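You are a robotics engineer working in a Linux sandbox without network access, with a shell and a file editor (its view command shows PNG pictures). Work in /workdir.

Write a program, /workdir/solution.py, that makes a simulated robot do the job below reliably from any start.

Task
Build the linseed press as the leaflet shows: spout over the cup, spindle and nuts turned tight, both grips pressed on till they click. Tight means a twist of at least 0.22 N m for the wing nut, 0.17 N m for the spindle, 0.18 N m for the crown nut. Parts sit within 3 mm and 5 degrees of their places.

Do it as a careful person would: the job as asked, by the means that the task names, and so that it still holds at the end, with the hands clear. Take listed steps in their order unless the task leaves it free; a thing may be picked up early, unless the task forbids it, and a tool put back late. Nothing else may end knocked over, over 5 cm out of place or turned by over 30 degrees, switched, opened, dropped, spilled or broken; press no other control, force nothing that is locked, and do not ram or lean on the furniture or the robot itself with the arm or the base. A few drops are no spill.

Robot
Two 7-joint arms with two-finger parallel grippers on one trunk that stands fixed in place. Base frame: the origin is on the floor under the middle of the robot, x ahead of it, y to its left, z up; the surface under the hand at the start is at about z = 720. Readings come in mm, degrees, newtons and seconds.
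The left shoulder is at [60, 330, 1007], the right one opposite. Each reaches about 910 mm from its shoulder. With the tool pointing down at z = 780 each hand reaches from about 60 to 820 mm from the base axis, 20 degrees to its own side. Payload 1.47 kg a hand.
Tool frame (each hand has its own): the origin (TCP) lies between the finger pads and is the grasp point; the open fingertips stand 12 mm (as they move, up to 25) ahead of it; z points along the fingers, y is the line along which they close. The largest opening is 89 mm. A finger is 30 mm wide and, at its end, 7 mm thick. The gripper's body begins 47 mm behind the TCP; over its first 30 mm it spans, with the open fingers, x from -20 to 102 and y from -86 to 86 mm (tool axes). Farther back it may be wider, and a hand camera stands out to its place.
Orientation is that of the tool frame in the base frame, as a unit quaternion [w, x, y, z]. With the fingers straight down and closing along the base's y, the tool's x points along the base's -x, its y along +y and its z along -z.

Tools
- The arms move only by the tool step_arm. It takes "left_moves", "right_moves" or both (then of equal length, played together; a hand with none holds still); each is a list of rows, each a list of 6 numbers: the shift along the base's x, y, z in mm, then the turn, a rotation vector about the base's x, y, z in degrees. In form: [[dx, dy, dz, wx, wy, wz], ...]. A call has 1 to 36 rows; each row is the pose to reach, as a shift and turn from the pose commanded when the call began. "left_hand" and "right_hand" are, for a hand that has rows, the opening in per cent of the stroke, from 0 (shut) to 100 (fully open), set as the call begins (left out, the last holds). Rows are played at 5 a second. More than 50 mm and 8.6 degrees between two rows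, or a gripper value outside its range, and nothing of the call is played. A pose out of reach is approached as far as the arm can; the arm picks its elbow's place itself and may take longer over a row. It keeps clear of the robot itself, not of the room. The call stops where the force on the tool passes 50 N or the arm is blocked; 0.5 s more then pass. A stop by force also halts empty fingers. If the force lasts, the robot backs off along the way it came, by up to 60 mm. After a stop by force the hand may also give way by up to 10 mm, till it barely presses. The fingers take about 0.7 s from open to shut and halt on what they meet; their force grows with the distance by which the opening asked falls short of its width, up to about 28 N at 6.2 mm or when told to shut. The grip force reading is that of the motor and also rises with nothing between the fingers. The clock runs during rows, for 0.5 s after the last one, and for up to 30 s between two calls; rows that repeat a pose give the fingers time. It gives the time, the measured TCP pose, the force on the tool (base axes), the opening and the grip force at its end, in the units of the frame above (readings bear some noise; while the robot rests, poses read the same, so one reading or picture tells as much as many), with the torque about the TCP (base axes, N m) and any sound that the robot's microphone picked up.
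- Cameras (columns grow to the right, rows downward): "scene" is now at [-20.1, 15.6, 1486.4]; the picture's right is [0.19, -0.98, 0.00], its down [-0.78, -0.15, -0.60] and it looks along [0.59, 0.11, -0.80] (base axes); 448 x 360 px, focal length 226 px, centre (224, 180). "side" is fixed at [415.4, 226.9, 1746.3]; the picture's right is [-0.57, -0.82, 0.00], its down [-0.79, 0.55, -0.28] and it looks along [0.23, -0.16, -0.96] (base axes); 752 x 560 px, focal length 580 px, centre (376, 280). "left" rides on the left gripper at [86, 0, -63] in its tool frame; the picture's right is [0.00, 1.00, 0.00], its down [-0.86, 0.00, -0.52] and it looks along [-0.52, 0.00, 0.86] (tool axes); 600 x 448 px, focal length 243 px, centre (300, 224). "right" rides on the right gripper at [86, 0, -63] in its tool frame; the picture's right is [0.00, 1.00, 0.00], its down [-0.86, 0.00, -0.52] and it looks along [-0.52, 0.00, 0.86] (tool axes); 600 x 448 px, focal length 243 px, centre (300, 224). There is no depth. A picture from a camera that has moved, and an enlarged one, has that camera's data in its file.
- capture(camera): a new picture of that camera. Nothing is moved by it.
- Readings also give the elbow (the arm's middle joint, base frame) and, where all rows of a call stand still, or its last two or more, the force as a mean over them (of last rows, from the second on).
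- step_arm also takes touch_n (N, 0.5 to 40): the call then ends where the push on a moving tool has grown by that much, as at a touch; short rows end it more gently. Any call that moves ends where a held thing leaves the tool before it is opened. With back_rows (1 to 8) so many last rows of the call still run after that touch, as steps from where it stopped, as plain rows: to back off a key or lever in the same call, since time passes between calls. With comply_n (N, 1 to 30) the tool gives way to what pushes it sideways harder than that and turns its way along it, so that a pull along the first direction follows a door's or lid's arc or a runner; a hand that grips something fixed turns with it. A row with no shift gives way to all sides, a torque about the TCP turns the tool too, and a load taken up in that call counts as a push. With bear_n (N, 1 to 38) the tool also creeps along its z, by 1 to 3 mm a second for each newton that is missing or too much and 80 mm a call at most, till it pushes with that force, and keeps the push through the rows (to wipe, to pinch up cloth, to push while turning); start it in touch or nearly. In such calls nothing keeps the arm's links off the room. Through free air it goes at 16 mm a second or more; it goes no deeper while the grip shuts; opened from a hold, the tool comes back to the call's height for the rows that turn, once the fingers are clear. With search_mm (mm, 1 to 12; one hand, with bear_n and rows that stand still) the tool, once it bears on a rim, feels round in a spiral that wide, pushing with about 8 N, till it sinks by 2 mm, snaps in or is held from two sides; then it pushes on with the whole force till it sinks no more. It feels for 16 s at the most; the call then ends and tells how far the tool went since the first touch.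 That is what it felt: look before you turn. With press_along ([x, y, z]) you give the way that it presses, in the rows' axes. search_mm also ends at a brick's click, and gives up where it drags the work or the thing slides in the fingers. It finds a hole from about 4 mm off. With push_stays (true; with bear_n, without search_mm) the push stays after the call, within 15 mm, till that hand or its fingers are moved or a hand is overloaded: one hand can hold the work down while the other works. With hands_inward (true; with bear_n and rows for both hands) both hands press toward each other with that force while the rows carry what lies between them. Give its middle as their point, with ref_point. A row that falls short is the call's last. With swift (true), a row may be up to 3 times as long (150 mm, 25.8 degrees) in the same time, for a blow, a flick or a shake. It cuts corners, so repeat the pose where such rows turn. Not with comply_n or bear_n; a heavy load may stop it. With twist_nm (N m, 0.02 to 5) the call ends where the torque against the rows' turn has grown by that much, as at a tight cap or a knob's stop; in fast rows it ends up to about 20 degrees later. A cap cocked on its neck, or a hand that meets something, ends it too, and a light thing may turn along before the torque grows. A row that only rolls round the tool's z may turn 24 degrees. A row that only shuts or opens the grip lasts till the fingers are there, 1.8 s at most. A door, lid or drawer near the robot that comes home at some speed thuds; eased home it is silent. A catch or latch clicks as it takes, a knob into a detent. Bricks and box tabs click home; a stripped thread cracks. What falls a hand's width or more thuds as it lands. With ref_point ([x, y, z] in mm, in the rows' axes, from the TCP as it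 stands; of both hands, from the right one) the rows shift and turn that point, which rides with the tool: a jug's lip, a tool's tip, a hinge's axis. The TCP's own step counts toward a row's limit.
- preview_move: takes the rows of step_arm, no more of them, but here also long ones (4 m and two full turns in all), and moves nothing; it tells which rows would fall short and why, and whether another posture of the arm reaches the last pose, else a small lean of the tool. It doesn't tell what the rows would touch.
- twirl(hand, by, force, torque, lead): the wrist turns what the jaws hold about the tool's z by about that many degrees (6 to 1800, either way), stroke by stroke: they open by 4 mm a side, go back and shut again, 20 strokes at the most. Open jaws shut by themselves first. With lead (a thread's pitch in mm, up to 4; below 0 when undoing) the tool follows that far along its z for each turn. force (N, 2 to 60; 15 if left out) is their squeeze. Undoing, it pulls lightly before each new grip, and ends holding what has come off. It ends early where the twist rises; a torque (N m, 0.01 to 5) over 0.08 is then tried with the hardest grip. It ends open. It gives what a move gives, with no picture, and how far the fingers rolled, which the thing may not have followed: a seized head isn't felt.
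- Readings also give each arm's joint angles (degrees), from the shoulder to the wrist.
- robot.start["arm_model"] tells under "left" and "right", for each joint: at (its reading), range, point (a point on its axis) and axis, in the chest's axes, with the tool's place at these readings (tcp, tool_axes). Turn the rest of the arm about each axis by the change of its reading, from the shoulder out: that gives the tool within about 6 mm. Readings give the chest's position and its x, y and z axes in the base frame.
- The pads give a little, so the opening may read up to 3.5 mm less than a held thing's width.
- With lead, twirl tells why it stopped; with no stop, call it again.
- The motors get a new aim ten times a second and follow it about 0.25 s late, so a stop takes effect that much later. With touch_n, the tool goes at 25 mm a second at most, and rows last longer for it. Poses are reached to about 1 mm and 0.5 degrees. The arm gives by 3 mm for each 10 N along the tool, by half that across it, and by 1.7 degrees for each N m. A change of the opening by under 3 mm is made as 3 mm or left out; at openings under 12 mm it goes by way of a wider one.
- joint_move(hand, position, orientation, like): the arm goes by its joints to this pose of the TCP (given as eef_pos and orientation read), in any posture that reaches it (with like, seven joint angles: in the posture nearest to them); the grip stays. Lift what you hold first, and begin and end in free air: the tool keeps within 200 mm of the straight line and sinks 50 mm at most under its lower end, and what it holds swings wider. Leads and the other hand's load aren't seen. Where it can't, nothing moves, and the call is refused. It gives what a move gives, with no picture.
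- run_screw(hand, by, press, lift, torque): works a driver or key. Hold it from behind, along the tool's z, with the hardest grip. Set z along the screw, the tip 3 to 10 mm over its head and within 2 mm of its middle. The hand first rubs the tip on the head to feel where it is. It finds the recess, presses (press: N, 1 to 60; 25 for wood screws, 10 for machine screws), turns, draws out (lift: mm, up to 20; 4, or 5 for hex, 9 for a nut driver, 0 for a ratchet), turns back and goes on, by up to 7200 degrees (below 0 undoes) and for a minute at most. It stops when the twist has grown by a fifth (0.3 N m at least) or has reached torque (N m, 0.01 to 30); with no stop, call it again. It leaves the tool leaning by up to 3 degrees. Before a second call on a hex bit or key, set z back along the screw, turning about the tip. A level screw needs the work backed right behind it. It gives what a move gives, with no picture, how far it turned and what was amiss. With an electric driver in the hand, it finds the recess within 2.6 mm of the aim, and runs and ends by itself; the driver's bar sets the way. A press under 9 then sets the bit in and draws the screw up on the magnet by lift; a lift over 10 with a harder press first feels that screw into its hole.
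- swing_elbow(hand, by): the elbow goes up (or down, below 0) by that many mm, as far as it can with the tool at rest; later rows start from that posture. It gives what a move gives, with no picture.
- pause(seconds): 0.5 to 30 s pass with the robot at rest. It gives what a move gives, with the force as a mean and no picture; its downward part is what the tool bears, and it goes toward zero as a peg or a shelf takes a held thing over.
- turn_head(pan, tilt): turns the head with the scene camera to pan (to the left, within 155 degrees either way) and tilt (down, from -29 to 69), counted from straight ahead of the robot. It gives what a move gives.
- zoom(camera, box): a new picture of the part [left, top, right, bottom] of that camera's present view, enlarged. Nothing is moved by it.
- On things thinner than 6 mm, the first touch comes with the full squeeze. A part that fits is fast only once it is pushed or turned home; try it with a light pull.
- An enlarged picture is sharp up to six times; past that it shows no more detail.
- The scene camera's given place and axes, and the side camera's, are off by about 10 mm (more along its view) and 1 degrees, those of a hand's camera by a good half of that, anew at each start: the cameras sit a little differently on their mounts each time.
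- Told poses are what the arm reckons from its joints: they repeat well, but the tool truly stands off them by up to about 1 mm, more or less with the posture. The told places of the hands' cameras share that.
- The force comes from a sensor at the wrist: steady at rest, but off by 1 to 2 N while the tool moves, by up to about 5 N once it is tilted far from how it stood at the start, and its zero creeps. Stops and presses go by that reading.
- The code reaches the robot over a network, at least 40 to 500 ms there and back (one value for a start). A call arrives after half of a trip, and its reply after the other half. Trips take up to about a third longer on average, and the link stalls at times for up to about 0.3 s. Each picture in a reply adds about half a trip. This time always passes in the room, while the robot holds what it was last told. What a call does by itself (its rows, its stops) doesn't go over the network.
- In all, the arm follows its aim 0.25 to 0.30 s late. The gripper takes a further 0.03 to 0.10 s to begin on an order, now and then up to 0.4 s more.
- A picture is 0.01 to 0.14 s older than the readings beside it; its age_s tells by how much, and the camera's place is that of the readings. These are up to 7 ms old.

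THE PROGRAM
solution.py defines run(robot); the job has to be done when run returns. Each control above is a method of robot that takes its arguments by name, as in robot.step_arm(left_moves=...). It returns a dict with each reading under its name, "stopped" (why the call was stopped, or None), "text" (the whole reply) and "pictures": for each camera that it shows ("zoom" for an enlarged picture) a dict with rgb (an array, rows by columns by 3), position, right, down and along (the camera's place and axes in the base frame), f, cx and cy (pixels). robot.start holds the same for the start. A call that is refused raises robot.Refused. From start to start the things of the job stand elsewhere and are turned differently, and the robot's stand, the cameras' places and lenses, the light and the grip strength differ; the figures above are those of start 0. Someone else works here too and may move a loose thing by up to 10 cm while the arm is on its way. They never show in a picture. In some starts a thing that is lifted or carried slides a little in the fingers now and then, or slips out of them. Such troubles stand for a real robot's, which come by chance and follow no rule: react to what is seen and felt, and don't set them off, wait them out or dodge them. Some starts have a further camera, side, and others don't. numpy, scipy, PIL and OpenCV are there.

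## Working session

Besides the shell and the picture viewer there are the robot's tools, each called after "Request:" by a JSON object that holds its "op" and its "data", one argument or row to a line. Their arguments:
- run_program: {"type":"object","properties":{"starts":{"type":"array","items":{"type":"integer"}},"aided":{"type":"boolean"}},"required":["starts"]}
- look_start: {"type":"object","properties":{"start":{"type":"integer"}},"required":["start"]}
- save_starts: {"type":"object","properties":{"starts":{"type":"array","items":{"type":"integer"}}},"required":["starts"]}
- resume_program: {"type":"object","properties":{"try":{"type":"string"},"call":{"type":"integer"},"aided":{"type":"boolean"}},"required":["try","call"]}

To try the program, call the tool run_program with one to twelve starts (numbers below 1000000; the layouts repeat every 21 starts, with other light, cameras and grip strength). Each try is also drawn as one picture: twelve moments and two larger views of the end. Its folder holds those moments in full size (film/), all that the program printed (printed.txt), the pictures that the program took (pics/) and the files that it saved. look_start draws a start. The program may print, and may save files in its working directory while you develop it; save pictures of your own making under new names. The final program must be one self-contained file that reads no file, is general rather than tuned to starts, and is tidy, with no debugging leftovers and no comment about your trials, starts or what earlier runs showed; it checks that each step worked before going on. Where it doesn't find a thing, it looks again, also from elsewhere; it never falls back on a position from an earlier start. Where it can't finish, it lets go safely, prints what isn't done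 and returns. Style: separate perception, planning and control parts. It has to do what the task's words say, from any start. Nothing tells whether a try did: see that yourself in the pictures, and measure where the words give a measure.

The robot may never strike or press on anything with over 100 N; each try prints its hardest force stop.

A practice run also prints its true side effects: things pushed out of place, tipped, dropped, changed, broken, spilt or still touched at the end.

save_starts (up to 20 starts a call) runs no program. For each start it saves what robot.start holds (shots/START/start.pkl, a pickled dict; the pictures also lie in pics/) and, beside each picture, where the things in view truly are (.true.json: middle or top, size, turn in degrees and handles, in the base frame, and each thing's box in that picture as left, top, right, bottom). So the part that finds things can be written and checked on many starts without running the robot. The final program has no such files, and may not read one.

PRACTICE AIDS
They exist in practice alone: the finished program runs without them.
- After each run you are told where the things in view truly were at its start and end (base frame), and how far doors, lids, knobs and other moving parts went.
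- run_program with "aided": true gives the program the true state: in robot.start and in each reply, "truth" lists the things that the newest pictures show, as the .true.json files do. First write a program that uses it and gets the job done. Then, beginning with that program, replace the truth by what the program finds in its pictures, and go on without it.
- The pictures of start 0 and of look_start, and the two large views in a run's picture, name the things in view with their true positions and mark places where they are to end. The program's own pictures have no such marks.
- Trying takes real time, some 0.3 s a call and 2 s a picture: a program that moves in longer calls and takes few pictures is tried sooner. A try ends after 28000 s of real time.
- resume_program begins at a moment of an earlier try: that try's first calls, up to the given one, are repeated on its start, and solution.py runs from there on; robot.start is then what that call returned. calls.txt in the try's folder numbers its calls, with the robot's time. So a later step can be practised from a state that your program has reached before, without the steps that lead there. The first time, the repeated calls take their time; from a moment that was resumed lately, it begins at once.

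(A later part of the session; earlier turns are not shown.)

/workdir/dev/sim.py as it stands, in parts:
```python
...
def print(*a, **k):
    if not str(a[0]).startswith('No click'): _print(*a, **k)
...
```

View /tmp/m.png

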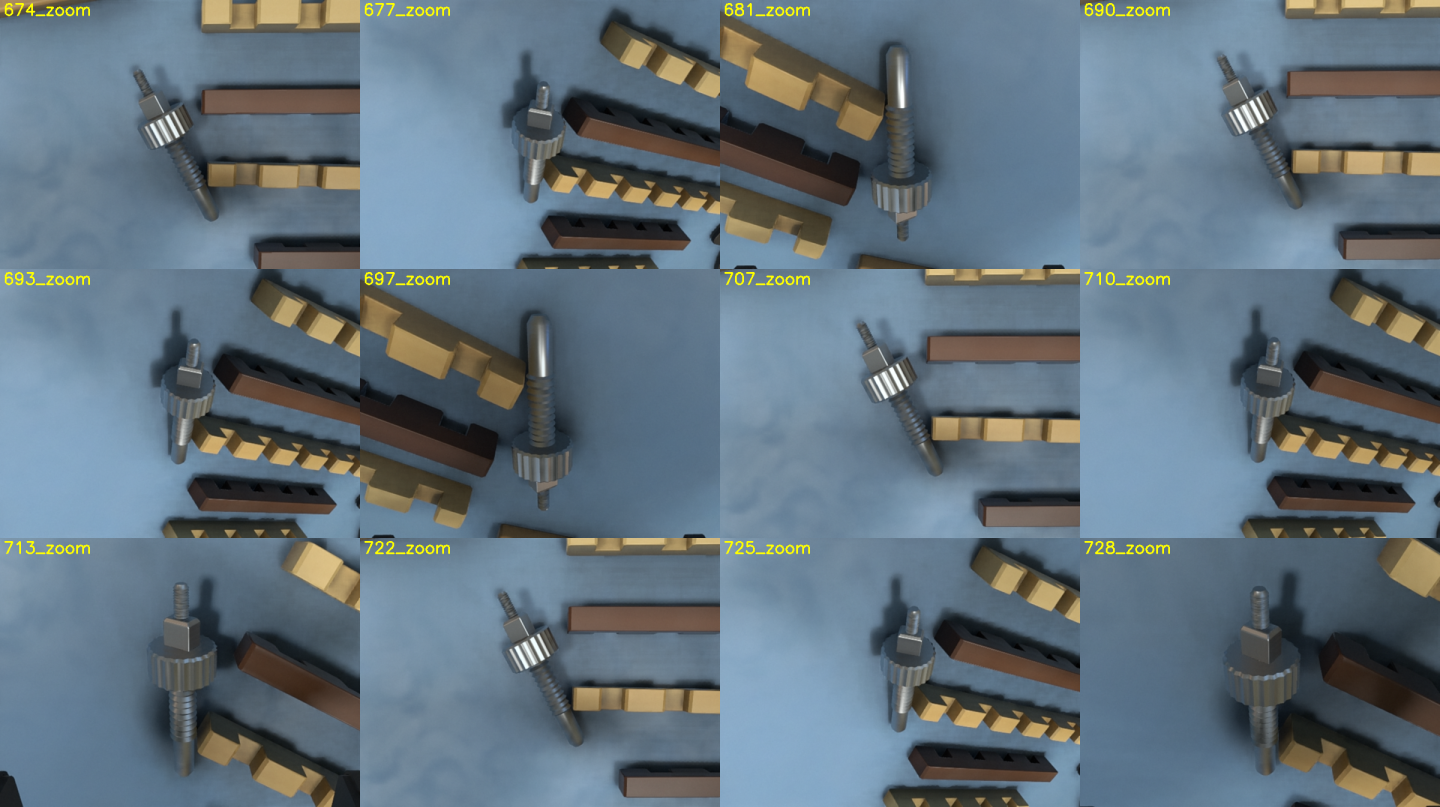

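```bash
cd /workdir && python3 -c "
import cv2,numpy as np
from scipy import ndimage
a=np.zeros((7,7),np.uint8);a[2:5,2:4]=1
print(cv2.morphologyEx(a,cv2.MORPH_OPEN,np.ones((2,2))));print(ndimage.binary_opening(a,np.ones((2,2))).astype(int))"
grep -n "np.ones((\|disc(" src/*.py | cut -c1-170; head -25 src/a_geometry.py; sed -n '/^class Kind/,$p' src/b_parts.py; grep -c "met something" runs/04[3-9]*/printed.txt runs/05*/printed.txt | grep -v ":0"
```

```text
[[0 0 0 0 0 0 0]
 [0 0 0 0 0 0 0]
 [0 0 0 0 0 0 0]
 [0 0 0 1 1 0 0]
 [0 0 0 1 1 0 0]
 [0 0 0 1 1 0 0]
 [0 0 0 0 0 0 0]]
[[0 0 0 0 0 0 0]
 [0 0 0 0 0 0 0]
 [0 0 1 1 0 0 0]
 [0 0 1 1 0 0 0]
 [0 0 1 1 0 0 0]
 [0 0 0 0 0 0 0]
 [0 0 0 0 0 0 0]]
src/a_geometry.py:127:def disc(size):
src/c_edges.py:78:            self.oriented[shrink] = [cv2.GaussianBlur(cv2.dilate(m.astype(np.float32), np.ones((2, 2))), (0, 0), 0.7)
src/c_edges.py:239:        rows, columns = np.nonzero(votes >= cv2.dilate(votes, np.ones((5, 5))))
src/d_detect.py:29:        mask = cv2.dilate(mask, disc(size))
src/d_detect.py:118:        for i, j in zip(*np.nonzero((best >= cv2.dilate(best, np.ones((13, 13)))) & (best > 0.18))):
src/d_detect.py:246:    grain = disc(int(2.5 / view.pixel_size(view.on_level(view.size / 2, TABLE))) | 1)
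src/e_eyes.py:95:    solid = cv2.morphologyEx((~carved(0)).astype(np.uint8), cv2.MORPH_OPEN, np.ones((2, 2))) > 0
src/e_eyes.py:124:            self.padded[margin] = np.max([cv2.dilate(heights, disc(2 * round(margin * across / cell) + 1)) + margin * up
src/i_scene.py:46:        near = (cv2.dilate(ground, np.ones((7, 7))) > 0) & (self.unknown < points[:, 2].max() + 40)
"""Builds the linseed press from its kit with two arms and their hand cameras.

Perception fits known shapes to the edges in pictures and keeps a map of the table. Planning picks grasps and
free ways. Control takes the leaflet's steps in order, checks each, and looks and tries again after any trouble.
"""

import collections
import contextlib
import copy
import functools
import itertools
import re

import cv2
import numpy as np
from scipy.spatial.transform import Rotation

# =============================================================================
# Geometry: poses are 4x4 matrices, lengths are mm and angles are degrees
# =============================================================================

X, Y, Z = np.eye(3)


def norm(v):
class Kind:
    """A sort of part.

    period: after how many degrees about z it looks the same again, 0 if it is round.
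    handles: holds by which it can be drawn over the table, but not lifted.
    rests: the turns about x that it can lie in; the first `usual` of them are those of a kit laid out.
    staged: those in which it may be set down between two grasps; from these it tips into the next lower rest.
    two_ended: it is the same upside down. soft: it bears only a light grip.
    """

    def __init__(self, name, solids, colour, count=1, period=0, holds=(), handles=(), rests=(0,), usual=1,
                 staged=(0, 25, 90), two_ended=False, soft=False):
        self.name, self.colour, self.count, self.period = name, colour, count, period
        self.shape, self.holds, self.handles = Shape(*solids), holds, handles
        self.rests, self.usual, self.staged, self.two_ended, self.soft = rests, usual, staged, two_ended, soft

    def resting(self, x, y, angle, rest=0, spin=0):
        """The pose on the table with the part's middle over x, y."""
        pose = turn(z=angle) @ turn(x=rest) @ turn(z=spin)
        middle = apply(pose, self.shape.middle)
        return moved(pose, (x - middle[0], y - middle[1], TABLE - self.depth(rest, spin)))

    @functools.cache
    def depth(self, rest, spin):
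        return float(apply(turn(x=rest) @ turn(z=spin), self.shape.surface)[:, 2].min())

    def settled(self, pose):
        """The pose that the part tips into when it is let go on the table like this."""
        rest = max((rest for rest in self.rests if rest < lean(pose) + 8), default=lean(pose))
        if lean(pose) - rest < 8:
            return pose
        pose = turned_about(pose, pose[:3, 3], unit(swing(pose[:3, 2], Z)) * (lean(pose) - rest))
        return moved(pose, (TABLE - apply(pose, self.shape.surface)[:, 2].min()) * Z)

    def headings(self, rest, step):
        """The turns about the vertical that look different in that rest."""
        period = self.period if rest % 180 == 0 else 360
        return np.arange(0, period, step) if period else [0]


def both_ends(make):
    return [make(turn(z=angle)) for angle in (0, 180)]


BASE = Kind("base", [
    Prism(rounded([(-97.8, 57.8), (-97.8, -29.8), (-49.7, -107.8), (49.7, -107.8), (97.8, -29.8), (97.8, 57.8)], 15),
          1.5, 13.7),
    *both_ends(lambda end: Lathe([(0, 12), (3.9, 12, 0), (3.9, 180), (3, ROD_TOP), (0, ROD_TOP)], end @ shift(ROD_X))),
    Lathe([(0, -0.5), (18, -0.5, 0), (18, 46, 0), (48, 46, 0), (48, 51.7), (0, 51.7)]),
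    Lathe([(22.2, 14), (25.3, 14, 0), (25.3, 18.4), (23.8, 18.4), (22.2, 17, 0)], shift(y=SEAT_Y)),
    *[block((42.6, 46.5), (-6, 6), (51, 57.5), turn(z=angle), drawn=False) for angle in (90, 20, 160, -38, -142)],
    *[block(xs, (-48, -43), (51, 57.5), drawn=False) for xs in ((-15, -10.5), (10.5, 15))],
], "green", period=360)

RACK = Kind("rack", [
    block((-85, 85), (-28, 28), (0, 11)),
    Lathe([(6.6, 11, 0), (11.9, 11, 0), (11.9, 40.5), (6.6, 40.5)]),
    *both_ends(lambda end: Lathe([(0, 11), (4, 11), (4, 52), (0, 52)], end @ shift(RACK_PEG_X), drawn=False)),
], "wood", period=180)

CUP = Kind("cup", [
    Lathe([(0, 0), (19, 0), (21, 2), (21, 31.9), (19.4, 33), (17.9, 31.9), (17.9, 3, 0), (0, 3)]),
], "steel", holds=[Hold(42, (3, 31))], rests=(0, 90, 180))

PAN = Kind("pan", [
    Lathe([(0, 0), (42, 0), (42, 17.1), (39, 17.1), (39, 3), (5, 3), (5, 8.7), (3.5, 11.2), (0, 11.2)]),
    *[block(xs, (-65.8, -41), (0, 17.1)) for xs in ((-9.6, -6.9), (6.9, 9.6))],
    block((-9.6, 9.6), (-65.8, -41), (0, 3), drawn=False),
], "steel", period=360, rests=(0, 180),
    holds=[Hold(84, (1, 17), turns=range(45, 136, 15)), Hold(7.4, (5, 17), cost=8, wall=38.3)])
SPOUT = Shape(Lathe([(0, 0), (42, 0), (42, 17.1), (39, 17.1), (39, 3), (0, 3)], drawn=False), *PAN.shape.solids[1:])

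PLATE = Kind("plate", [
    Lathe([(5.5, 0), (21.6, 0), (21.6, 10.4), (20.1, 12), (18.3, 12), (17.3, 11, 0), (16.4, 12), (12.4, 12),
           (11.4, 11, 0), (10.4, 12), (5.5, 12)]),
], "brass", holds=[Hold(43.2, (0.5, 10.4))], rests=(0, 180, 90))

RING = Kind("ring", [
    Lathe([(22.2, 4.7), (25.6, 4.7, 0), (25.6, 0), (29.2, 0), (29.2, 17.1), (28.5, 17.9), (25.2, 17.9), (25.2, 20.8),
           (24.2, 21.8), (23.2, 21.8), (22.2, 20.8)]),
], "steel", count=3, holds=[Hold(58.4, (0.5, 17))], rests=(0, 180, 90))

PUCK = Kind("puck", [
    Lathe([(0, 0), (19.7, 0, 0), (20.8, 1.2), (20.8, 22.8), (19.7, 24, 0), (0, 24)]),
], "wood", holds=[Hold(41.6, (2, 22))], rests=(0, 90), two_ended=True, soft=True)

PISTON = Kind("piston", [
    Lathe([(0, 0), (20.3, 0, 0), (21.7, 1.5), (21.7, 19), (20.7, 20), (12, 20, 0), (12, 35), (11, 36, 0), (0, 36)]),
], "green", holds=[Hold(24, (21, 35)), Hold(43.4, (2, 19), cost=2)], rests=(0, 90, 180, 122))

PILLAR = Kind("pillar", [
    Lathe([(4.55, 1.5), (6.1, 0), (10, 0), (10, 125), (6.1, 125), (4.55, 123.5)]),
], "steel", count=2, holds=[Hold(20, (95, 124)), Hold(20, (60, 90), cost=2)], rests=(90, 0), usual=0, staged=(0, 90),
    two_ended=True)

CROSSHEAD = Kind("crosshead", [
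    *both_ends(lambda end: Lathe([(4.7, 0), (14, 0), (14, 17.6), (4.7, 17.6)], end @ shift(ROD_X))),
    *both_ends(lambda end: Prism([(14, 0), (58, 0), (58, 14.5), (14, 20.5)], -9, 9, end @ turn(x=90))),
    Lathe([(6.5, 0), (17, 0), (17, 23.6), (8, 23.6), (6.5, 22.2)]),
], "green", period=180, rests=(0, 90, 180), staged=(0, 50, 90),
    holds=[Hold(34, (1, 23), turns=(-15, 0, 15)), *[Hold(18, (1, 16), shift(x), turns=(0,), cost=6) for x in (-36, 36)],
           Hold(23.6, (-16, 16), shift(z=11.8) @ turn(x=90), turns=(0,))],
    handles=[Hold(28, (1, 17), shift(x), turns=range(-45, 46, 15)) for x in (-ROD_X, ROD_X)])

WASHER = Kind("washer", [
    Lathe([(4.55, 1.05), (5.55, 0), (12, 0), (12, 6), (5.55, 6), (4.55, 4.95)]),
], "steel", count=2, holds=[Hold(24, (0, 6))], two_ended=True)

WING_NUT = Kind("wing nut", [
    Lathe([(4.3, 0), (9.1, 0), (9.1, 11.6), (4.3, 11.6)]),
    *both_ends(lambda end: Prism([(8, 0.6), (9.3, 0.6), (19.7, 12.8), (19.1, 19.1), (14.2, 19.8), (7.9, 11.6)],
                                 -1.7, 1.7, end @ turn(x=90))),
], "brass", count=2, period=180, rests=(0, 132, 90, 180), staged=(0, 25, 38, 90, 132),
    holds=[Hold(18.2, (0, 11.5), turns=(0,)), Hold(18.2, (0, 11.5), turns=(-20, 20), cost=5),
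           Hold(39.4, (12, 19), turns=(90,), cost=8)])

SPINDLE_BODY = Lathe([(0, 0), (3, 0), (4.8, 3.1, 0), (4.8, 23, 0), (5.85, 23), (5.85, 53, 0), (12.8, 53, 0),
                      (13.8, 54.1), (13.8, 66.1, 0), (12.8, 67.2), (2.9, 67.2, 0), (2.9, 90.2, 0), (2, 91.5),
                      (0, 91.5)])
SPINDLE = Kind("spindle", [
    SPINDLE_BODY, Lathe([(0, 67), (6, 67, 0), (6, 78.8, 0), (0, 78.8)], drawn=False),
], "steel", holds=[Hold(27.8, (54, 66)), Hold(11.7, (14, 51), cost=5)], rests=(80, 114), staged=(80,))
SPINDLE_WITH_DRIVE = Shape(SPINDLE_BODY, block((-5.9, 5.9), (-3.9, 3.9), (67.2, 78.6)))

BAR = Kind("bar", [
    *both_ends(lambda end: Lathe([(0, 0), (12, 0), (12, 11), (4, 11, 0), (4, 26.3), (3, PIN_TOP), (0, PIN_TOP)],
                                 end @ shift(PIN_X))),
    *both_ends(lambda end: Prism([(12, -8.45), (44, -6.3), (44, 6.3), (12, 8.45)], 0, 11.9, end)),
    block((-13.3, 13.3), (-11.4, 11.4), (0, 11.9)),
    block((-6.45, 6.45), (-4.5, 4.5), (6, 11.9), opaque=False),
], "green", period=180, rests=(0, 90, 118), staged=(0, 20, 50, 90),
    holds=[Hold(22.8, (0.5, 11.5), turns=(0,)), *[Hold(8, (13, 26), shift(x), cost=12) for x in (-PIN_X, PIN_X)],
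           Hold(11.9, (-11, 11), shift(z=5.95) @ turn(x=90), turns=(0,))])

CROWN = Kind("crown nut", [
    Lathe([(3.2, 10, 0), (3.2, 1.1), (4.3, 0), (13.4, 0), (13.4, 15.3), (11, 18, 0), (6, 20.3, 0), (0, 21)]),
], "brass", holds=[Hold(26.8, (0.5, 15))], rests=(0, 90, 180))

GRIP = Kind("grip", [
    Lathe([(0, 17), (4.2, 17, 0), (4.2, 1.2), (5.5, 0), (9.5, 0), (11.5, 18), (11.5, 28, 0), (9, 33), (0, 33)]),
], "wood", count=2, holds=[Hold(23, (17, 29))], rests=(90, 83.7, 0, 180), usual=2, staged=(0, 90))

# In the order in which they are sought: what is easily told apart comes first.
KINDS = [BASE, RACK, CROSSHEAD, BAR, PISTON, PLATE, CROWN, WING_NUT, PUCK, GRIP,
         PAN, RING, CUP, WASHER, SPINDLE, PILLAR]

STROKE = 88.8
CAMERA_MOUNT = frame((86, 0, -63), np.array([[0, 1, 0], [-0.85618, 0, -0.51668], [-0.51668, 0, 0.85618]]).T)
PAD_HALF, PAD_SETBACK, PAD_LENGTH = 14.65, 1.55, 37.4
TIP_X, TIP_RADIUS = 11.6, 4.2  # the middles and the radius of a fingertip's round corners


def fingertip(opening):
    """How far the fingertips stand ahead of the TCP."""
    return np.sqrt(55 ** 2 - (opening / 2 - 9) ** 2) - 30.45


FINGER = Shape(
    Prism(rounded([(-PAD_HALF, -38.95), (PAD_HALF, -38.95), (PAD_HALF, -PAD_SETBACK), (-PAD_HALF, -PAD_SETBACK)], 3),
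          -2.1, -0.06),
    Prism([(-15.8, -40.1), (15.8, -40.1)] + rounded([(-15.8, -40), (15.8, -40), (15.8, 0), (-15.8, 0)], 4.2)[10:],
          -7.07, -2.1),
    block((-7.7, 7.7), (-40, -11.55), (-14.04, -7.07)),
    block((-12, 12), (-62, -33), (-28, -7.5), drawn=False),
    block((-8, 8), (-56, -40.6), (-25, -3), drawn=False),
)


def finger_shape(opening):
    """Both fingers in the tool frame."""
    return Shape(*[solid for side in (0, 180)
                   for solid in FINGER.placed(turn(z=side) @ shift(0, opening / 2, fingertip(opening)) @ turn(x=90))])
runs/052_start420/printed.txt:1
runs/052_start423/printed.txt:1
runs/052_start429/printed.txt:8
```

```bash
cd /workdir && cat dev/sim.py; cat dev/simall; cat dev/run.py; sed -n '/^def colours/,/^def /p;/^def from_above/,/^def /p;/^class Thing/,/^def /p' src/d_detect.py
```

```text
"""Planning-only simulation: perfect perception and tracking. usage: sim.py layout[,layout...] [verbose]"""
exec(open('/workdir/dev/ck.py').read())
import time
VERB = [False]
def say(*a):
    if VERB[0]: print('   ', *a)
class Fake:
    class Refused(Exception): pass
    def __init__(s, start):
        s.start = start; s.r = dict(start); s.ch = {k: Chain(start, k) for k in ('left', 'right')}; s.aim = {}; s.job = None; s.held = None; s.notes = []
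    def put(s, side, pose):
        a, c = s.ch[side].solve([pose])
        s.aim[side] = pose
        s.r[side + '_eef_pos'] = pose[:3, 3]; s.r[side + '_orientation'] = np.roll(Rotation.from_matrix(pose[:3, :3]).as_quat(), 1); s.r[side + '_joint angles'] = a[0]
        tool = s.ch[side].forward(a)[0][0]
        if distance(tool, pose)[0] > 3: s.notes.append(f'unreach{s.job.done}:{pose[:3,3].round().tolist()}')
        s.r['stopped'] = None; s.r['text'] = ''
        return dict(s.r)
    def step_arm(s, **k):
        side = 'left' if 'left_moves' in k else 'right'; row = np.array(k[side + '_moves'][-1]); a = s.aim[side]
        if side + '_hand' in k: s.r[side + '_gripper_width'] = k[side + '_hand'] * STROKE / 100
        return s.put(side, frame(a[:3, 3] + row[:3], rotation(row[3:]) @ a[:3, :3]))
    def joint_move(s, hand, position, orientation, like):
        return s.put(hand, frame(position, Rotation.from_quat(np.roll(orientation, -1)).as_matrix()))
def _shut(self, width): self.open_to(width - 1); return True
Arm.shut_on = Arm.pinch = _shut
Scene.look_at = lambda *a: True
Scene.look_at_press = lambda *a, **k: True
Hands.look_in_hand = lambda *a: None
Eye.close_up = lambda self, *a, **k: types.SimpleNamespace(eye=(self.arm.pose @ self.mount)[:3, 3])
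def follow(view, shape, pose, *a, **k): return Fit(pose, .9, 500)
def with_spout(views, fit): return fit
def _rt(self, step):
    c = step.carrier(self.scene); self.hands.two_views(apply(c.pose, step.turned.middle), step.turned.radius + 8, c); c.rest_at(c.pose @ turn(z=RNG.uniform(0, 180)))
Fitter.read_turn = _rt
def _lower(self, step, seat):
    h = self.hands; h.arm.move(shift(z=step.short) @ h.load.tool_for(seat, step.period)); return True
Fitter.lower = _lower
_screw = Fitter.screw
def _tight(self, thread): return .5
Fitter.tighten = _tight
_roll = Arm.roll
def roll(self, angle, sink=0., **k):
    _roll(self, angle, sink); return 'twist' if 'twist_nm' in k and 'bear_n' not in k else None
Arm.roll = roll
_ng = Fitter.new_grip
def ng(self, thread, centre):
    _ng(self, thread, centre); self.hands.arm.open_to(self.scene.built[-1].kind.holds[0].width)
Fitter.new_grip = ng
_open = Arm.open_to
def open_to(self, opening):
    if opening == 0 and sys._getframe(1).f_code.co_name == 'screw': opening = self.link.robot.job.scene.built[-1].kind.holds[0].width
    return _open(self, opening)
Arm.open_to = open_to
_press = Fitter.press
def press(self, step): self.presses[step] = 5; _press(self, step)
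Fitter.press = press
def _examine(self, kind, spot, guesses=(), subject=None):
    self.two_views(spot + 8 * Z, kind.shape.radius + 25, subject)
    return Thing(kind, guesses[0], .9, True)
Hands.examine = _examine
Hands.find_press = lambda self: None
Hands.survey = lambda self, **k: []
_plan0 = plan_transfer
def plan_transfer(kind, *a, **k):
    t = time.process_time(); p = _plan0(kind, *a, **k)
    say('PLAN', kind.name, f'{time.process_time()-t:.1f}s', p and (p.side, round(float(p.cost), 1), 'lean', round(180 - lean(p.source @ p.grasp.pose)), round(180 - lean(p.target @ p.grasp.pose)), 'tcp', p.grasp.pose[:3, 3].round().tolist(), 'w', p.grasp.width, 'from', p.source[:3, 3].round().tolist(), 'to', p.target[:3, 3].round().tolist(), round(lean(p.target))))
    return p
_T0 = Trouble.__init__
def _t(self, *a): say('TROUBLE', *a, sys._getframe(2).f_code.co_name, sys._getframe(3).f_code.co_name); NOTES.append(f'T{JOB[0].done}:' + str(a[0])[:30]); _T0(self, *a)
Trouble.__init__ = _t
def note(cls, name):
    f = getattr(cls, name)
    def g(self, thing, *a, **k):
        r = f(self, thing, *a, **k); (r or r is None) and NOTES.append(f'{name}{JOB[0].done}:{thing.kind.name}'); return r
    setattr(cls, name, g)
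for _n in ('move_aside', 'draw_near'):
    if hasattr(Hands, _n): note(Hands, _n)
_haul = Hands.haul
def haul(self, thing, plan):
    NOTES.append(f'{"grip" if plan.opening else "rake"} {plan.side} lean {180-lean(plan.pose):.0f} at {(plan.pose[:3, 3]-thing.middle).round().tolist()} way {plan.way.round().tolist()}'); _haul(self, thing, plan)
    if plan.opening > 60 and thing.kind is not BASE:
        along = bearing(thing.pose[:3, 0 if thing.kind.period else 2]); thing.rest_at(turned_about(thing.pose, thing.middle, wrap(bearing(plan.pose[:3, 1]) + 90 - along, 180) * Z))
Hands.haul = haul
_det = Router.detour
def detour(self, start, goal):
    t = time.process_time(); r = _det(self, start, goal); NOTES.append(f'detour{JOB[0].done}:{None if r is None else len(r)}/{time.process_time()-t:.1f}s')
    say('DETOUR', start[:3, 3].round(), goal[:3, 3].round(), None if r is None else self.chain.forward(r)[0][:, :3, 3].round().tolist()); return r
Router.detour = detour
NOTES = []; JOB = [None]; RNG = np.random.default_rng(0)
_print = print
def scene_of(n):
    return ck(f'{"027" if n < 12 else "028"}_start{n}', 46)
def make(n, edit=None):
    sc, _, d = scene_of(n)
    sc.unknown[:21] = TABLE
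    for t in sc.loose:
        if t.kind is RING: sc.unknown[tuple(slice(c - 4, c + 5) for c in Terrain.cells(t.middle, COARSE))] = TABLE
        t.rest_at(moved(t.pose, (TABLE + 12 * (t.kind is PILLAR) - t.points[:, 2].min()) * Z))
    if edit: edit(sc)
    rb = Fake(d['start']); job = rb.job = JOB[0] = Job(rb); job.scene.__dict__.update(sc.__dict__); NOTES.clear(); rb.notes = NOTES
    for side, arm in job.hands.arms.items():
        job.hands.link.readings = rb.put(side, d['aims'][side]); arm.aim = d['aims'][side]
    return job
def simulate(n, edit=None, steps=None):
    job = make(n, edit); t = time.process_time()
    if job.scene.missing(): NOTES.append('MISSING ' + str({k.name: c for k, c in job.scene.missing().items()}))
    global ATTEMPTS; ATTEMPTS = 3
    job.draw_base_near()
    for step in STEPS[:steps]:
        say('STEP', job.done, step.kind.name)
        try: job.do(step)
        except Trouble as e:
            NOTES.append(f'FAIL{job.done}:{step.kind.name}'); sc = job.scene; job.hands.load = None; sc.lost.clear()
            if len(sc.built) == job.done:
                things = [t_ for t_ in sc.loose if t_.kind is step.kind]
                if things: NOTES.append(str(things[0].middle[:2].round().tolist())); sc.loose.remove(things[0])
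                sc.built.append(Thing(step.kind, step.seat_pose(sc)))
            job.done += 1
            for side, arm in job.hands.arms.items():
                job.hands.link.readings = job.hands.link.robot.put(side, station(400, 480 * np.sign(arm.chain.shoulder[1]))); arm.aim = arm.pose
    print(n, f'{time.process_time()-t:.0f}s', [x for i, x in enumerate(NOTES) if x not in NOTES[:i]], flush=True)
    return job
def print(*a, **k):
    if not str(a[0]).startswith('No click'): _print(*a, **k)
if __name__ == '__main__' and sys.argv[0].endswith('sim.py'):
    VERB[0] = len(sys.argv) > 2
    for n in sys.argv[1].split(','): simulate(int(n))
#!/bin/bash
export OMP_NUM_THREADS=1 OPENBLAS_NUM_THREADS=1; cd /workdir
(timeout 570 python3 dev/sim.py $1 > /tmp/s1.txt 2>&1 &  timeout 570 python3 dev/sim.py $2 > /tmp/s2.txt 2>&1; wait); cut -c1-800 /tmp/s1.txt /tmp/s2.txt | sed "s/'//g" | tail -50

def _wrap_fit(name):
    f = globals()[name]
    def g(views, shape, pose, *a, **k):
        DEPTH[0] += 1
        try: fit = f(views, shape, pose, *a, **k)
        finally: DEPTH[0] -= 1
        caller = sys._getframe(1).f_code.co_name
        if not DEPTH[0] and caller not in ('sight', 'score_in', 'calibrate'):
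            vs = views if isinstance(views, list) else [views]
            sh = shape.shape if isinstance(shape, Kind) else shape
            nm = next((k_.name for k_ in KINDS if k_.shape is sh), 'guide')
            if name == 'identify':
                LOG('  FIT identify', nm, 'spot', pose, *((f'{fit.score:.2f} n={fit.points}', 'mid', apply(fit.pose, sh.middle), 'lean %.0f' % lean(fit.pose)) if fit else ('NONE',)))
                for i, v in enumerate(vs): DRAW(v, [(sh, fit.pose)] if fit else [], f'identify{i} {nm}: {fit and round(fit.score, 2)}')
                return fit
            p0 = pose @ a[0] if name == 'sight_in_hand' else (pose[0] if isinstance(pose, list) else pose)
            d = apply(fit.pose, sh.middle) - apply(p0, sh.middle); w = rotation_vector(fit.pose @ inverse(p0))
            LOG('  FIT', caller, nm, f'{fit.score:.2f} n={fit.points}', 'at', fit.pose[:3, 3].round(1), 'd', d.round(1), 'w', w.round(1), *(('yaw %.1f' % yaw(fit.pose),) if name == 'refine_in_all' else ()))
            if name != 'refine_in_all': DRAW(vs[0], [(sh, fit.pose)], f'{caller} {nm}: {fit.score:.2f}')
        return fit
    globals()[name] = g
DEPTH = [0]
for _n in ('refine', 'locate', 'sight_in_hand', 'follow', 'identify', 'refine_in_all'): _wrap_fit(_n)
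_plan = plan_transfer
def plan_transfer(kind, *a, **k):
    t = time.process_time(); p = _plan(kind, *a, **k)
    LOG('PLAN', kind.name, f'{time.process_time()-t:.1f}s', p and (p.side, round(float(p.cost), 1), 'lean', round(180 - lean(p.source @ p.grasp.pose)), round(180 - lean(p.target @ p.grasp.pose)), 'tcp', p.grasp.pose[:3, 3].round().tolist(), 'w', p.grasp.width, 'from', p.source[:3, 3].round().tolist(), 'to', p.target[:3, 3].round().tolist(), round(lean(p.target)), float(p.pick_opening), float(p.release_opening)))
    return p
def _log_result(cls, name, fmt):
    f = getattr(cls, name)
    def g(self, *a, **k):
        r = f(self, *a, **k); LOG('  ' + name.upper(), fmt(self, r, *a)); return r
    setattr(cls, name, g)
_log_result(Fitter, 'lower', lambda s, r, step, seat: f'{r} {s.hands.load.pose[2, 3] - seat[2, 3]:.1f} (short {step.short})')
_log_result(Fitter, 'tighten', lambda s, r, t: f'{r:.2f}')
_log_result(Scene, 'hints', lambda s, r, *a: [p.round().tolist() for p in r[:5]])
_log_result(Scene, 'take_stock', lambda s, r, *a: {k.name: n for k, n in s.missing().items()})
_log_result(Eye, 'calibrate', lambda s, r: f'{r:.2f}')
_T = Trouble.__init__
TROUBLES = []
def _ti(self, *a):
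    LOG('TROUBLE', *a); 'found no way' in str(a[0]) or TROUBLES.append(f'{CALLS[0]}:' + ' '.join(str(a[0]).replace('the ', '').split()[:4])); _T(self, *a)
Trouble.__init__ = _ti
_persist = Job.persist
def _persist2(self, action, *a):
    def act(*a):
        try: return action(*a)
        except (ValueError, IndexError, cv2.error):
            LOG(traceback.format_exc()); TROUBLES.append(f'{CALLS[0]}:EXC'); raise
    return _persist(self, act, *a)
Job.persist = _persist2
_print = print
def print(*a, **k):
    if k: return _print(*a, **k)
    LOG('PRINT', *a)
    if not str(a[0]).startswith('Trying again') and ' is tight at ' not in str(a[0]): _print(*a)
_do = Job.do
class Enough(BaseException): pass
def checkpoint(job):
    h = job.hands; l = h.load
    pickle.dump(dict(scene=dump_scene(job.scene), mounts={s: a_.eye.mount for s, a_ in h.arms.items()}, aims={s: a_.aim for s, a_ in h.arms.items()}, start=ORIG[0], calls=CALLS[0], done=job.done, arm=h.arm.side,
                     load=l and (l.thing.kind.name, l.thing.rested, l.in_hand, l.grasp.pose, l.grasp.width, l.target, l.opening, l.tries)), open(f'ck_{CALLS[0]}.pkl', 'wb'))
def _do2(self, step, *a, **k):
    JOB[0] = self; checkpoint(self)
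    LOG('=========== STEP', self.done, step.kind.name, 'cpu %.0f' % time.process_time(), 'wall %.0f' % (time.time() - T0))
    if self.done >= CFG.get('until', 99): raise Enough()
    return _do(self, step, *a, **k)
Job.do = _do2
_back = Hands.back_off
def _back2(self):
    if JOB[0]: checkpoint(JOB[0])
    if len(TROUBLES) > CFG.get('troubles', 12): raise Enough()
    return _back(self)
Hands.back_off = _back2
CFG = json.load(open('/workdir/dev/cfg.json')); ORIG = [None]; JOB = [None]; T0 = time.time()
def run(robot):
    ck = pickle.load(open('/workdir/runs/' + CFG['resume'], 'rb')) if CFG.get('resume') else None
    ORIG[0] = ck['start'] if ck else dict(robot.start)
    spy = Spy(robot, ORIG[0]); job = JOB[0] = Job(spy); h = job.hands
    try:
        if ck:
            CALLS[0] = ck['calls']; job.scene.__dict__.update(load_scene(ck['scene']).__dict__)
            job.done = ck.get('done', len(job.scene.built)); h.arm = h.arms[ck.get('arm', 'right')]
            for s, a in h.arms.items(): a.eye.mount = ck['mounts'][s]
            CALLS[0] += 1; h.link.readings = robot.pause(seconds=0.5)
            for s, a in h.arms.items(): a.aim = ck['aims'][s] if 'aims' in ck else a.pose
            if ck.get('load'):
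                n, p, ih, gp, gw, tg, op, tr = ck['load']
                h.load = Load(h.arm, Thing(KIND[n], p), Transfer(0, h.arm.side, Grasp(gp, gw), p, 0, tg, op), ih); h.load.tries = tr
            if CFG.get('back'): h.back_off()
        if CFG.get('script'): exec(open('/workdir/dev/' + CFG['script']).read(), dict(globals(), job=job, hands=h, scene=job.scene, robot=spy))
        else: job.run()
    except Enough: pass
    except Exception:
        LOG(traceback.format_exc()); print(traceback.format_exc()[-150:])
    checkpoint(job)
    if job.done == 20 or CFG.get('judge'): print('off', judge(spy.truth))
    print('done', job.done, 'calls', CALLS[0], 'cpu %.0f' % time.process_time(), 'wall %.0f' % (time.time() - T0), TROUBLES)
def colours(view):
    """Labels each pixel by its hue against that of the blue table, which shadows leave alone.

    A sharp edge in the table's hue is that of a shadow, or of steel that mirrors the table.
    """
    smooth = cv2.GaussianBlur(view.rgb.astype(np.float32), (0, 0), 1.3) + 4
    red, blue = np.log(smooth[..., 0] / smooth[..., 1]), np.log(smooth[..., 2] / smooth[..., 1])
    lit = smooth[..., 1] >= np.percentile(smooth[..., 1], 15)
    table = table_hue(red[lit][::7], blue[lit][::7])
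    red, blue = red - table[0], blue - table[1]
    slope = np.hypot(*np.gradient(np.log(smooth.mean(2) + 20)))
    tests = {
        "other": red > 0.85,
        "green": (red + blue < -0.14) & (red < 0.11),
        "brass": (blue < -0.34) & (blue < -0.12 - 1.45 * red),
        "wood": red > 0.31,
        "glare": (red - blue > 0.13) & (smooth[..., 0] > 235),
        "steel": red - blue > 0.13,
        "edge": slope > 0.025 + 3 * np.median(slope),
    }
    labels = np.select(list(tests.values()), [COLOURS.index(name) for name in tests], 0).astype(np.uint8)
    for shape, pose in view.blockers:
        labels[silhouette(view, shape, pose)] = COLOURS.index("unseen")
    return labels


def from_above(view, labels, z, low, high, cell=PLAN_CELL):
def from_above(view, labels, z, low, high, cell=PLAN_CELL):
    """The labels as they would lie on a level plane, indexed by x and y from the low corner."""
    lens = np.array([[view.focal, 0, view.centre[0]], [0, view.focal, view.centre[1]], [0, 0, 1]])
    plane = np.column_stack([cell * Y, cell * X, np.array([low[0], low[1], z]) - view.eye])
    mapping = lens @ view.camera[:3, :3].T @ plane
    rows, columns = (np.subtract(high, low) / cell).astype(int)
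    return cv2.warpPerspective(labels, mapping, (columns, rows), flags=cv2.WARP_INVERSE_MAP | cv2.INTER_NEAREST,
                               borderValue=COLOURS.index("unseen"))


@functools.cache
def stencil(kind, rest, angle):
class Thing:
    """A part or fixture: where it was last known to be, and where it last rested.

    studies holds the close views in which it was identified as it lies. shifts counts how often a hand has
    laid it aside, and dead_ends lists the spots where it has been sought since it was lost.
    """

    def __init__(self, kind, pose, score=1.0, studies=()):
        self.kind, self.score, self.studies = kind, score, studies
        self.shifts, self.dead_ends = 0, []
        self.rest_at(pose)

    def rest_at(self, pose):
        """Notes a resting pose. One that is a trifle over or under the table is put right on it."""
        afloat = apply(pose, self.kind.shape.surface)[:, 2].min() - TABLE
        self.pose = self.rested = moved(pose, -afloat * Z) if afloat < 4 else pose

    @property
    def middle(self):
        return apply(self.pose, self.kind.shape.middle)

    @property
    def points(self):
        return apply(self.pose, self.kind.shape.surface)

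    @property
    def convincing(self):
        return self.score > (0.6 if self.kind in (PUCK, SPINDLE) or self.kind.colour == "brass" else 0.68)

    def overlaps(self, other):
        """Whether the two would share much of their ground."""
        if norm((self.middle - other.middle)[:2]) > self.kind.shape.radius + other.kind.shape.radius:
            return False
        mine, theirs = (np.unique((thing.points[::3, :2] // 4) @ (4096, 1)) for thing in (self, other))
        return len(np.intersect1d(mine, theirs)) > 0.3 * min(len(mine), len(theirs))


def sight(view, labels, kinds, low, high, tumbled=False):
```

```bash
cd /workdir && cat dev/ed.py; sed -n 1,32p src/d_detect.py; cat dev/logged.py; cat /tmp/t22.py | head -30; sed -n '/^FINGER_CLOUD/,/^class/p' src/f_planning.py | head -50
```

```text
import os
os.chdir('/workdir')
def sub(f, a, b, n=1):
    import glob
    f = glob.glob(f'src/{f}*.py')[0] if '/' not in f else f
    s = open(f).read(); assert s.count(a) >= 1, (f, a); assert n != 1 or s.count(a) == 1, ('many', f, a)
    open(f, 'w').write(s.replace(a, b))
def between(f, a, b, new):
    import glob
    f = glob.glob(f'src/{f}*.py')[0] if '/' not in f else f
    s = open(f).read(); i = s.index(a); j = s.index(b, i + 1) if b else len(s)
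    open(f, 'w').write(s[:i] + new + s[j:])


# =============================================================================
# Perception: finding parts on the table
# =============================================================================

COLOURS = ("table", "edge", "steel", "green", "brass", "wood", "other", "glare", "unseen")
BARE = ("table", "edge", "unseen")  # the labels that show no sign of a thing
LIKENESS = {("steel", "glare"): 1, ("steel", "edge"): 0.7, ("brass", "glare"): 0.9, ("brass", "steel"): 0.25,
            ("brass", "wood"): 0.4, ("green", "steel"): 0.2, ("wood", "brass"): 0.4}
KIT_RADIUS = 430.0  # mm round the base within which its parts are expected
PLAN_CELL = 2.0  # mm, the grain of the views from straight above in which parts are sought


def likeness(kind):
    """For each label, how well it goes with a part of that kind."""
    return np.array([LIKENESS.get((kind.colour, name), kind.colour == name) for name in COLOURS], np.float32)


def silhouette(view, shape, pose, grow=1.5):
    """The pixels that a shape covers, grown by some mm."""
    mask = np.zeros(view.size[::-1], np.uint8)
    points = apply(pose, shape.surface)
    points = points[view.shows(points, margin=0)]
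    if len(points):
        columns, rows = np.round(view.project(points)).astype(int).T
        mask[rows, columns] = 1
        size = 2 * int(min(np.ceil(grow / view.pixel_size(points.mean(0))), 25)) + 1
        mask = cv2.dilate(mask, disc(size))
    return mask > 0


exec(open('/workdir/dev/ck.py').read())
from PIL import Image
def nums(s): return np.array([float(x) for x in re.findall(r'-?\d+\.?\d*', s)])
def logged(run, pattern):
    """yields (call, view, tool, at, d, w, scene) for FIT lines"""
    side, width = 'left', STROKE
    cks = sorted(int(re.findall(r'ck_(\d+)', f)[0]) for f in glob.glob(f'/workdir/runs/{run}/ck_*.pkl'))
    pics = {}
    zooms = sorted(glob.glob(f'/workdir/runs/{run}/pics/*_zoom.json'), key=lambda f: int(os.path.basename(f).split('_')[0]))
    calls = [int(l.split()[0]) for l in open(f'/workdir/runs/{run}/calls.txt') if l.strip().endswith('zoom')]
    pics = dict(zip(calls, zooms))
    for l in open(f'/workdir/runs/{run}/log.txt'):
        m = re.match(r'\[\d+\] [\d.]+ \w+ ([lr]) .* w ([\d.]+)', l)
        if m: side, width = {'l': 'left', 'r': 'right'}[m[1]], float(m[2])
        if 'FIT' in l and re.search(pattern, l):
            n = int(re.findall(r'\d+', l)[0]); at, d, w = [nums(x) for x in re.findall(r'\[([^\]]*)\]', l)[1:4]]
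            sc, ch, dd = ck(run, max(c for c in cks if c <= n))
            f = pics.get(n) or pics[n - 1]
            j = json.load(open(f)); rgb = np.array(Image.open(f[:-4] + 'png').convert('RGB'))
            cam = lambda p: frame(p['position'], Rotation.from_matrix(np.column_stack([p['right'], p['down'], p['along']])).as_matrix())
            st = dd['start']; t0 = frame(st[side + '_eef_pos'], Rotation.from_quat(np.roll(st[side + '_orientation'], -1)).as_matrix())
            tool = cam(j) @ inverse(inverse(t0) @ cam(st['pictures'][side]))
            view = View(dict(j, rgb=rgb), tool @ dd['mounts'][side], [(finger_shape(width), tool)] + sc.blockers())
            yield n, view, tool, at, d, w, sc
exec(open('/workdir/dev/ck.py').read())
from PIL import Image
run='052_start430'
def V(n,kind='zoom'):
    f=f'/workdir/runs/{run}/pics/{n}_{kind}.json'; j=json.load(open(f)); rgb=np.array(Image.open(f[:-4]+'png').convert('RGB'))
    return View(dict(j,rgb=rgb), frame(j['position'], Rotation.from_matrix(np.column_stack([j['right'],j['down'],j['along']])).as_matrix()))
def drawn(view, shape, pose):
    im = np.ascontiguousarray(view.rgb[..., ::-1]).copy()
    o = Outline(view, shape, pose)
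    for p, s in zip(o.pixels, o.agreement()):
        cv2.circle(im, tuple(np.round(p * 8).astype(int)), 7, (0, 255, 0) if s > .5 else (0, 0, 255), -1, cv2.LINE_AA, 3)
    return im
if __name__=='__main__':
  ims=[]
  for n in (851,856,859,905,946,1005,1225):
    v=V(n)
    poses=[frame((610,-62,916),turn(z=a)) for a in range(0,180,3)]
    fit=locate(v,BAR.shape,poses,8,(3,3,2,0,0,4),keep=6)
    print(n,round(fit.score,2),fit.points,fit.pose[:3,3].round(1),round(yaw(fit.pose),1))
    ims.append(drawn(v,BAR.shape,fit.pose))
  montage(ims,4,'/tmp/m.png',.62)
FINGER_CLOUD = cloud([solid.placed(turn(x=90)) for solid in FINGER.solids[:3]], 3)


@functools.cache
def hand_clouds(*openings):
    """Points on the fingers at these openings, and on all the rest of the hand, in the tool frame."""
    fingers, knuckles = [], []
    for opening in openings:
        inner, tip = opening / 2, fingertip(opening)
        outer = min(inner + 52, 87)
        fingers.append(FINGER_CLOUD + np.float32([0, inner, tip]))
        knuckles.append(cloud([
            block((-14, 14), (inner + 3, inner + 20), (tip - 62, tip - 38)),
            Prism([(inner + 7, tip - 40), (inner + 33, tip - 54), (outer, tip - 60 - 0.15 * opening), (outer, tip - 92),
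                   (45, -115), (inner, tip - 60)], -8, 8, turn(z=90) @ turn(x=90))], 7))
    fingers, knuckles = (np.vstack([*half, np.vstack(half) * np.float32([1, -1, 1])]) for half in (fingers, knuckles))
    return fingers, np.vstack([thinned(knuckles, 7), HAND_BODY])


def hand_clear(poses, openings, terrain, level=0):
    """For each tool pose, whether the hand is off everything, barely (level 0) or comfortably (level 1)."""
    fingers, body = hand_clouds(*(round(opening) for opening in openings))
    clear = terrain.clear(poses, body, BODY_MARGINS[level])
    clear[clear] = terrain.clear(poses[clear], fingers, FINGER_MARGINS[level])
    return clear


class Router:
```

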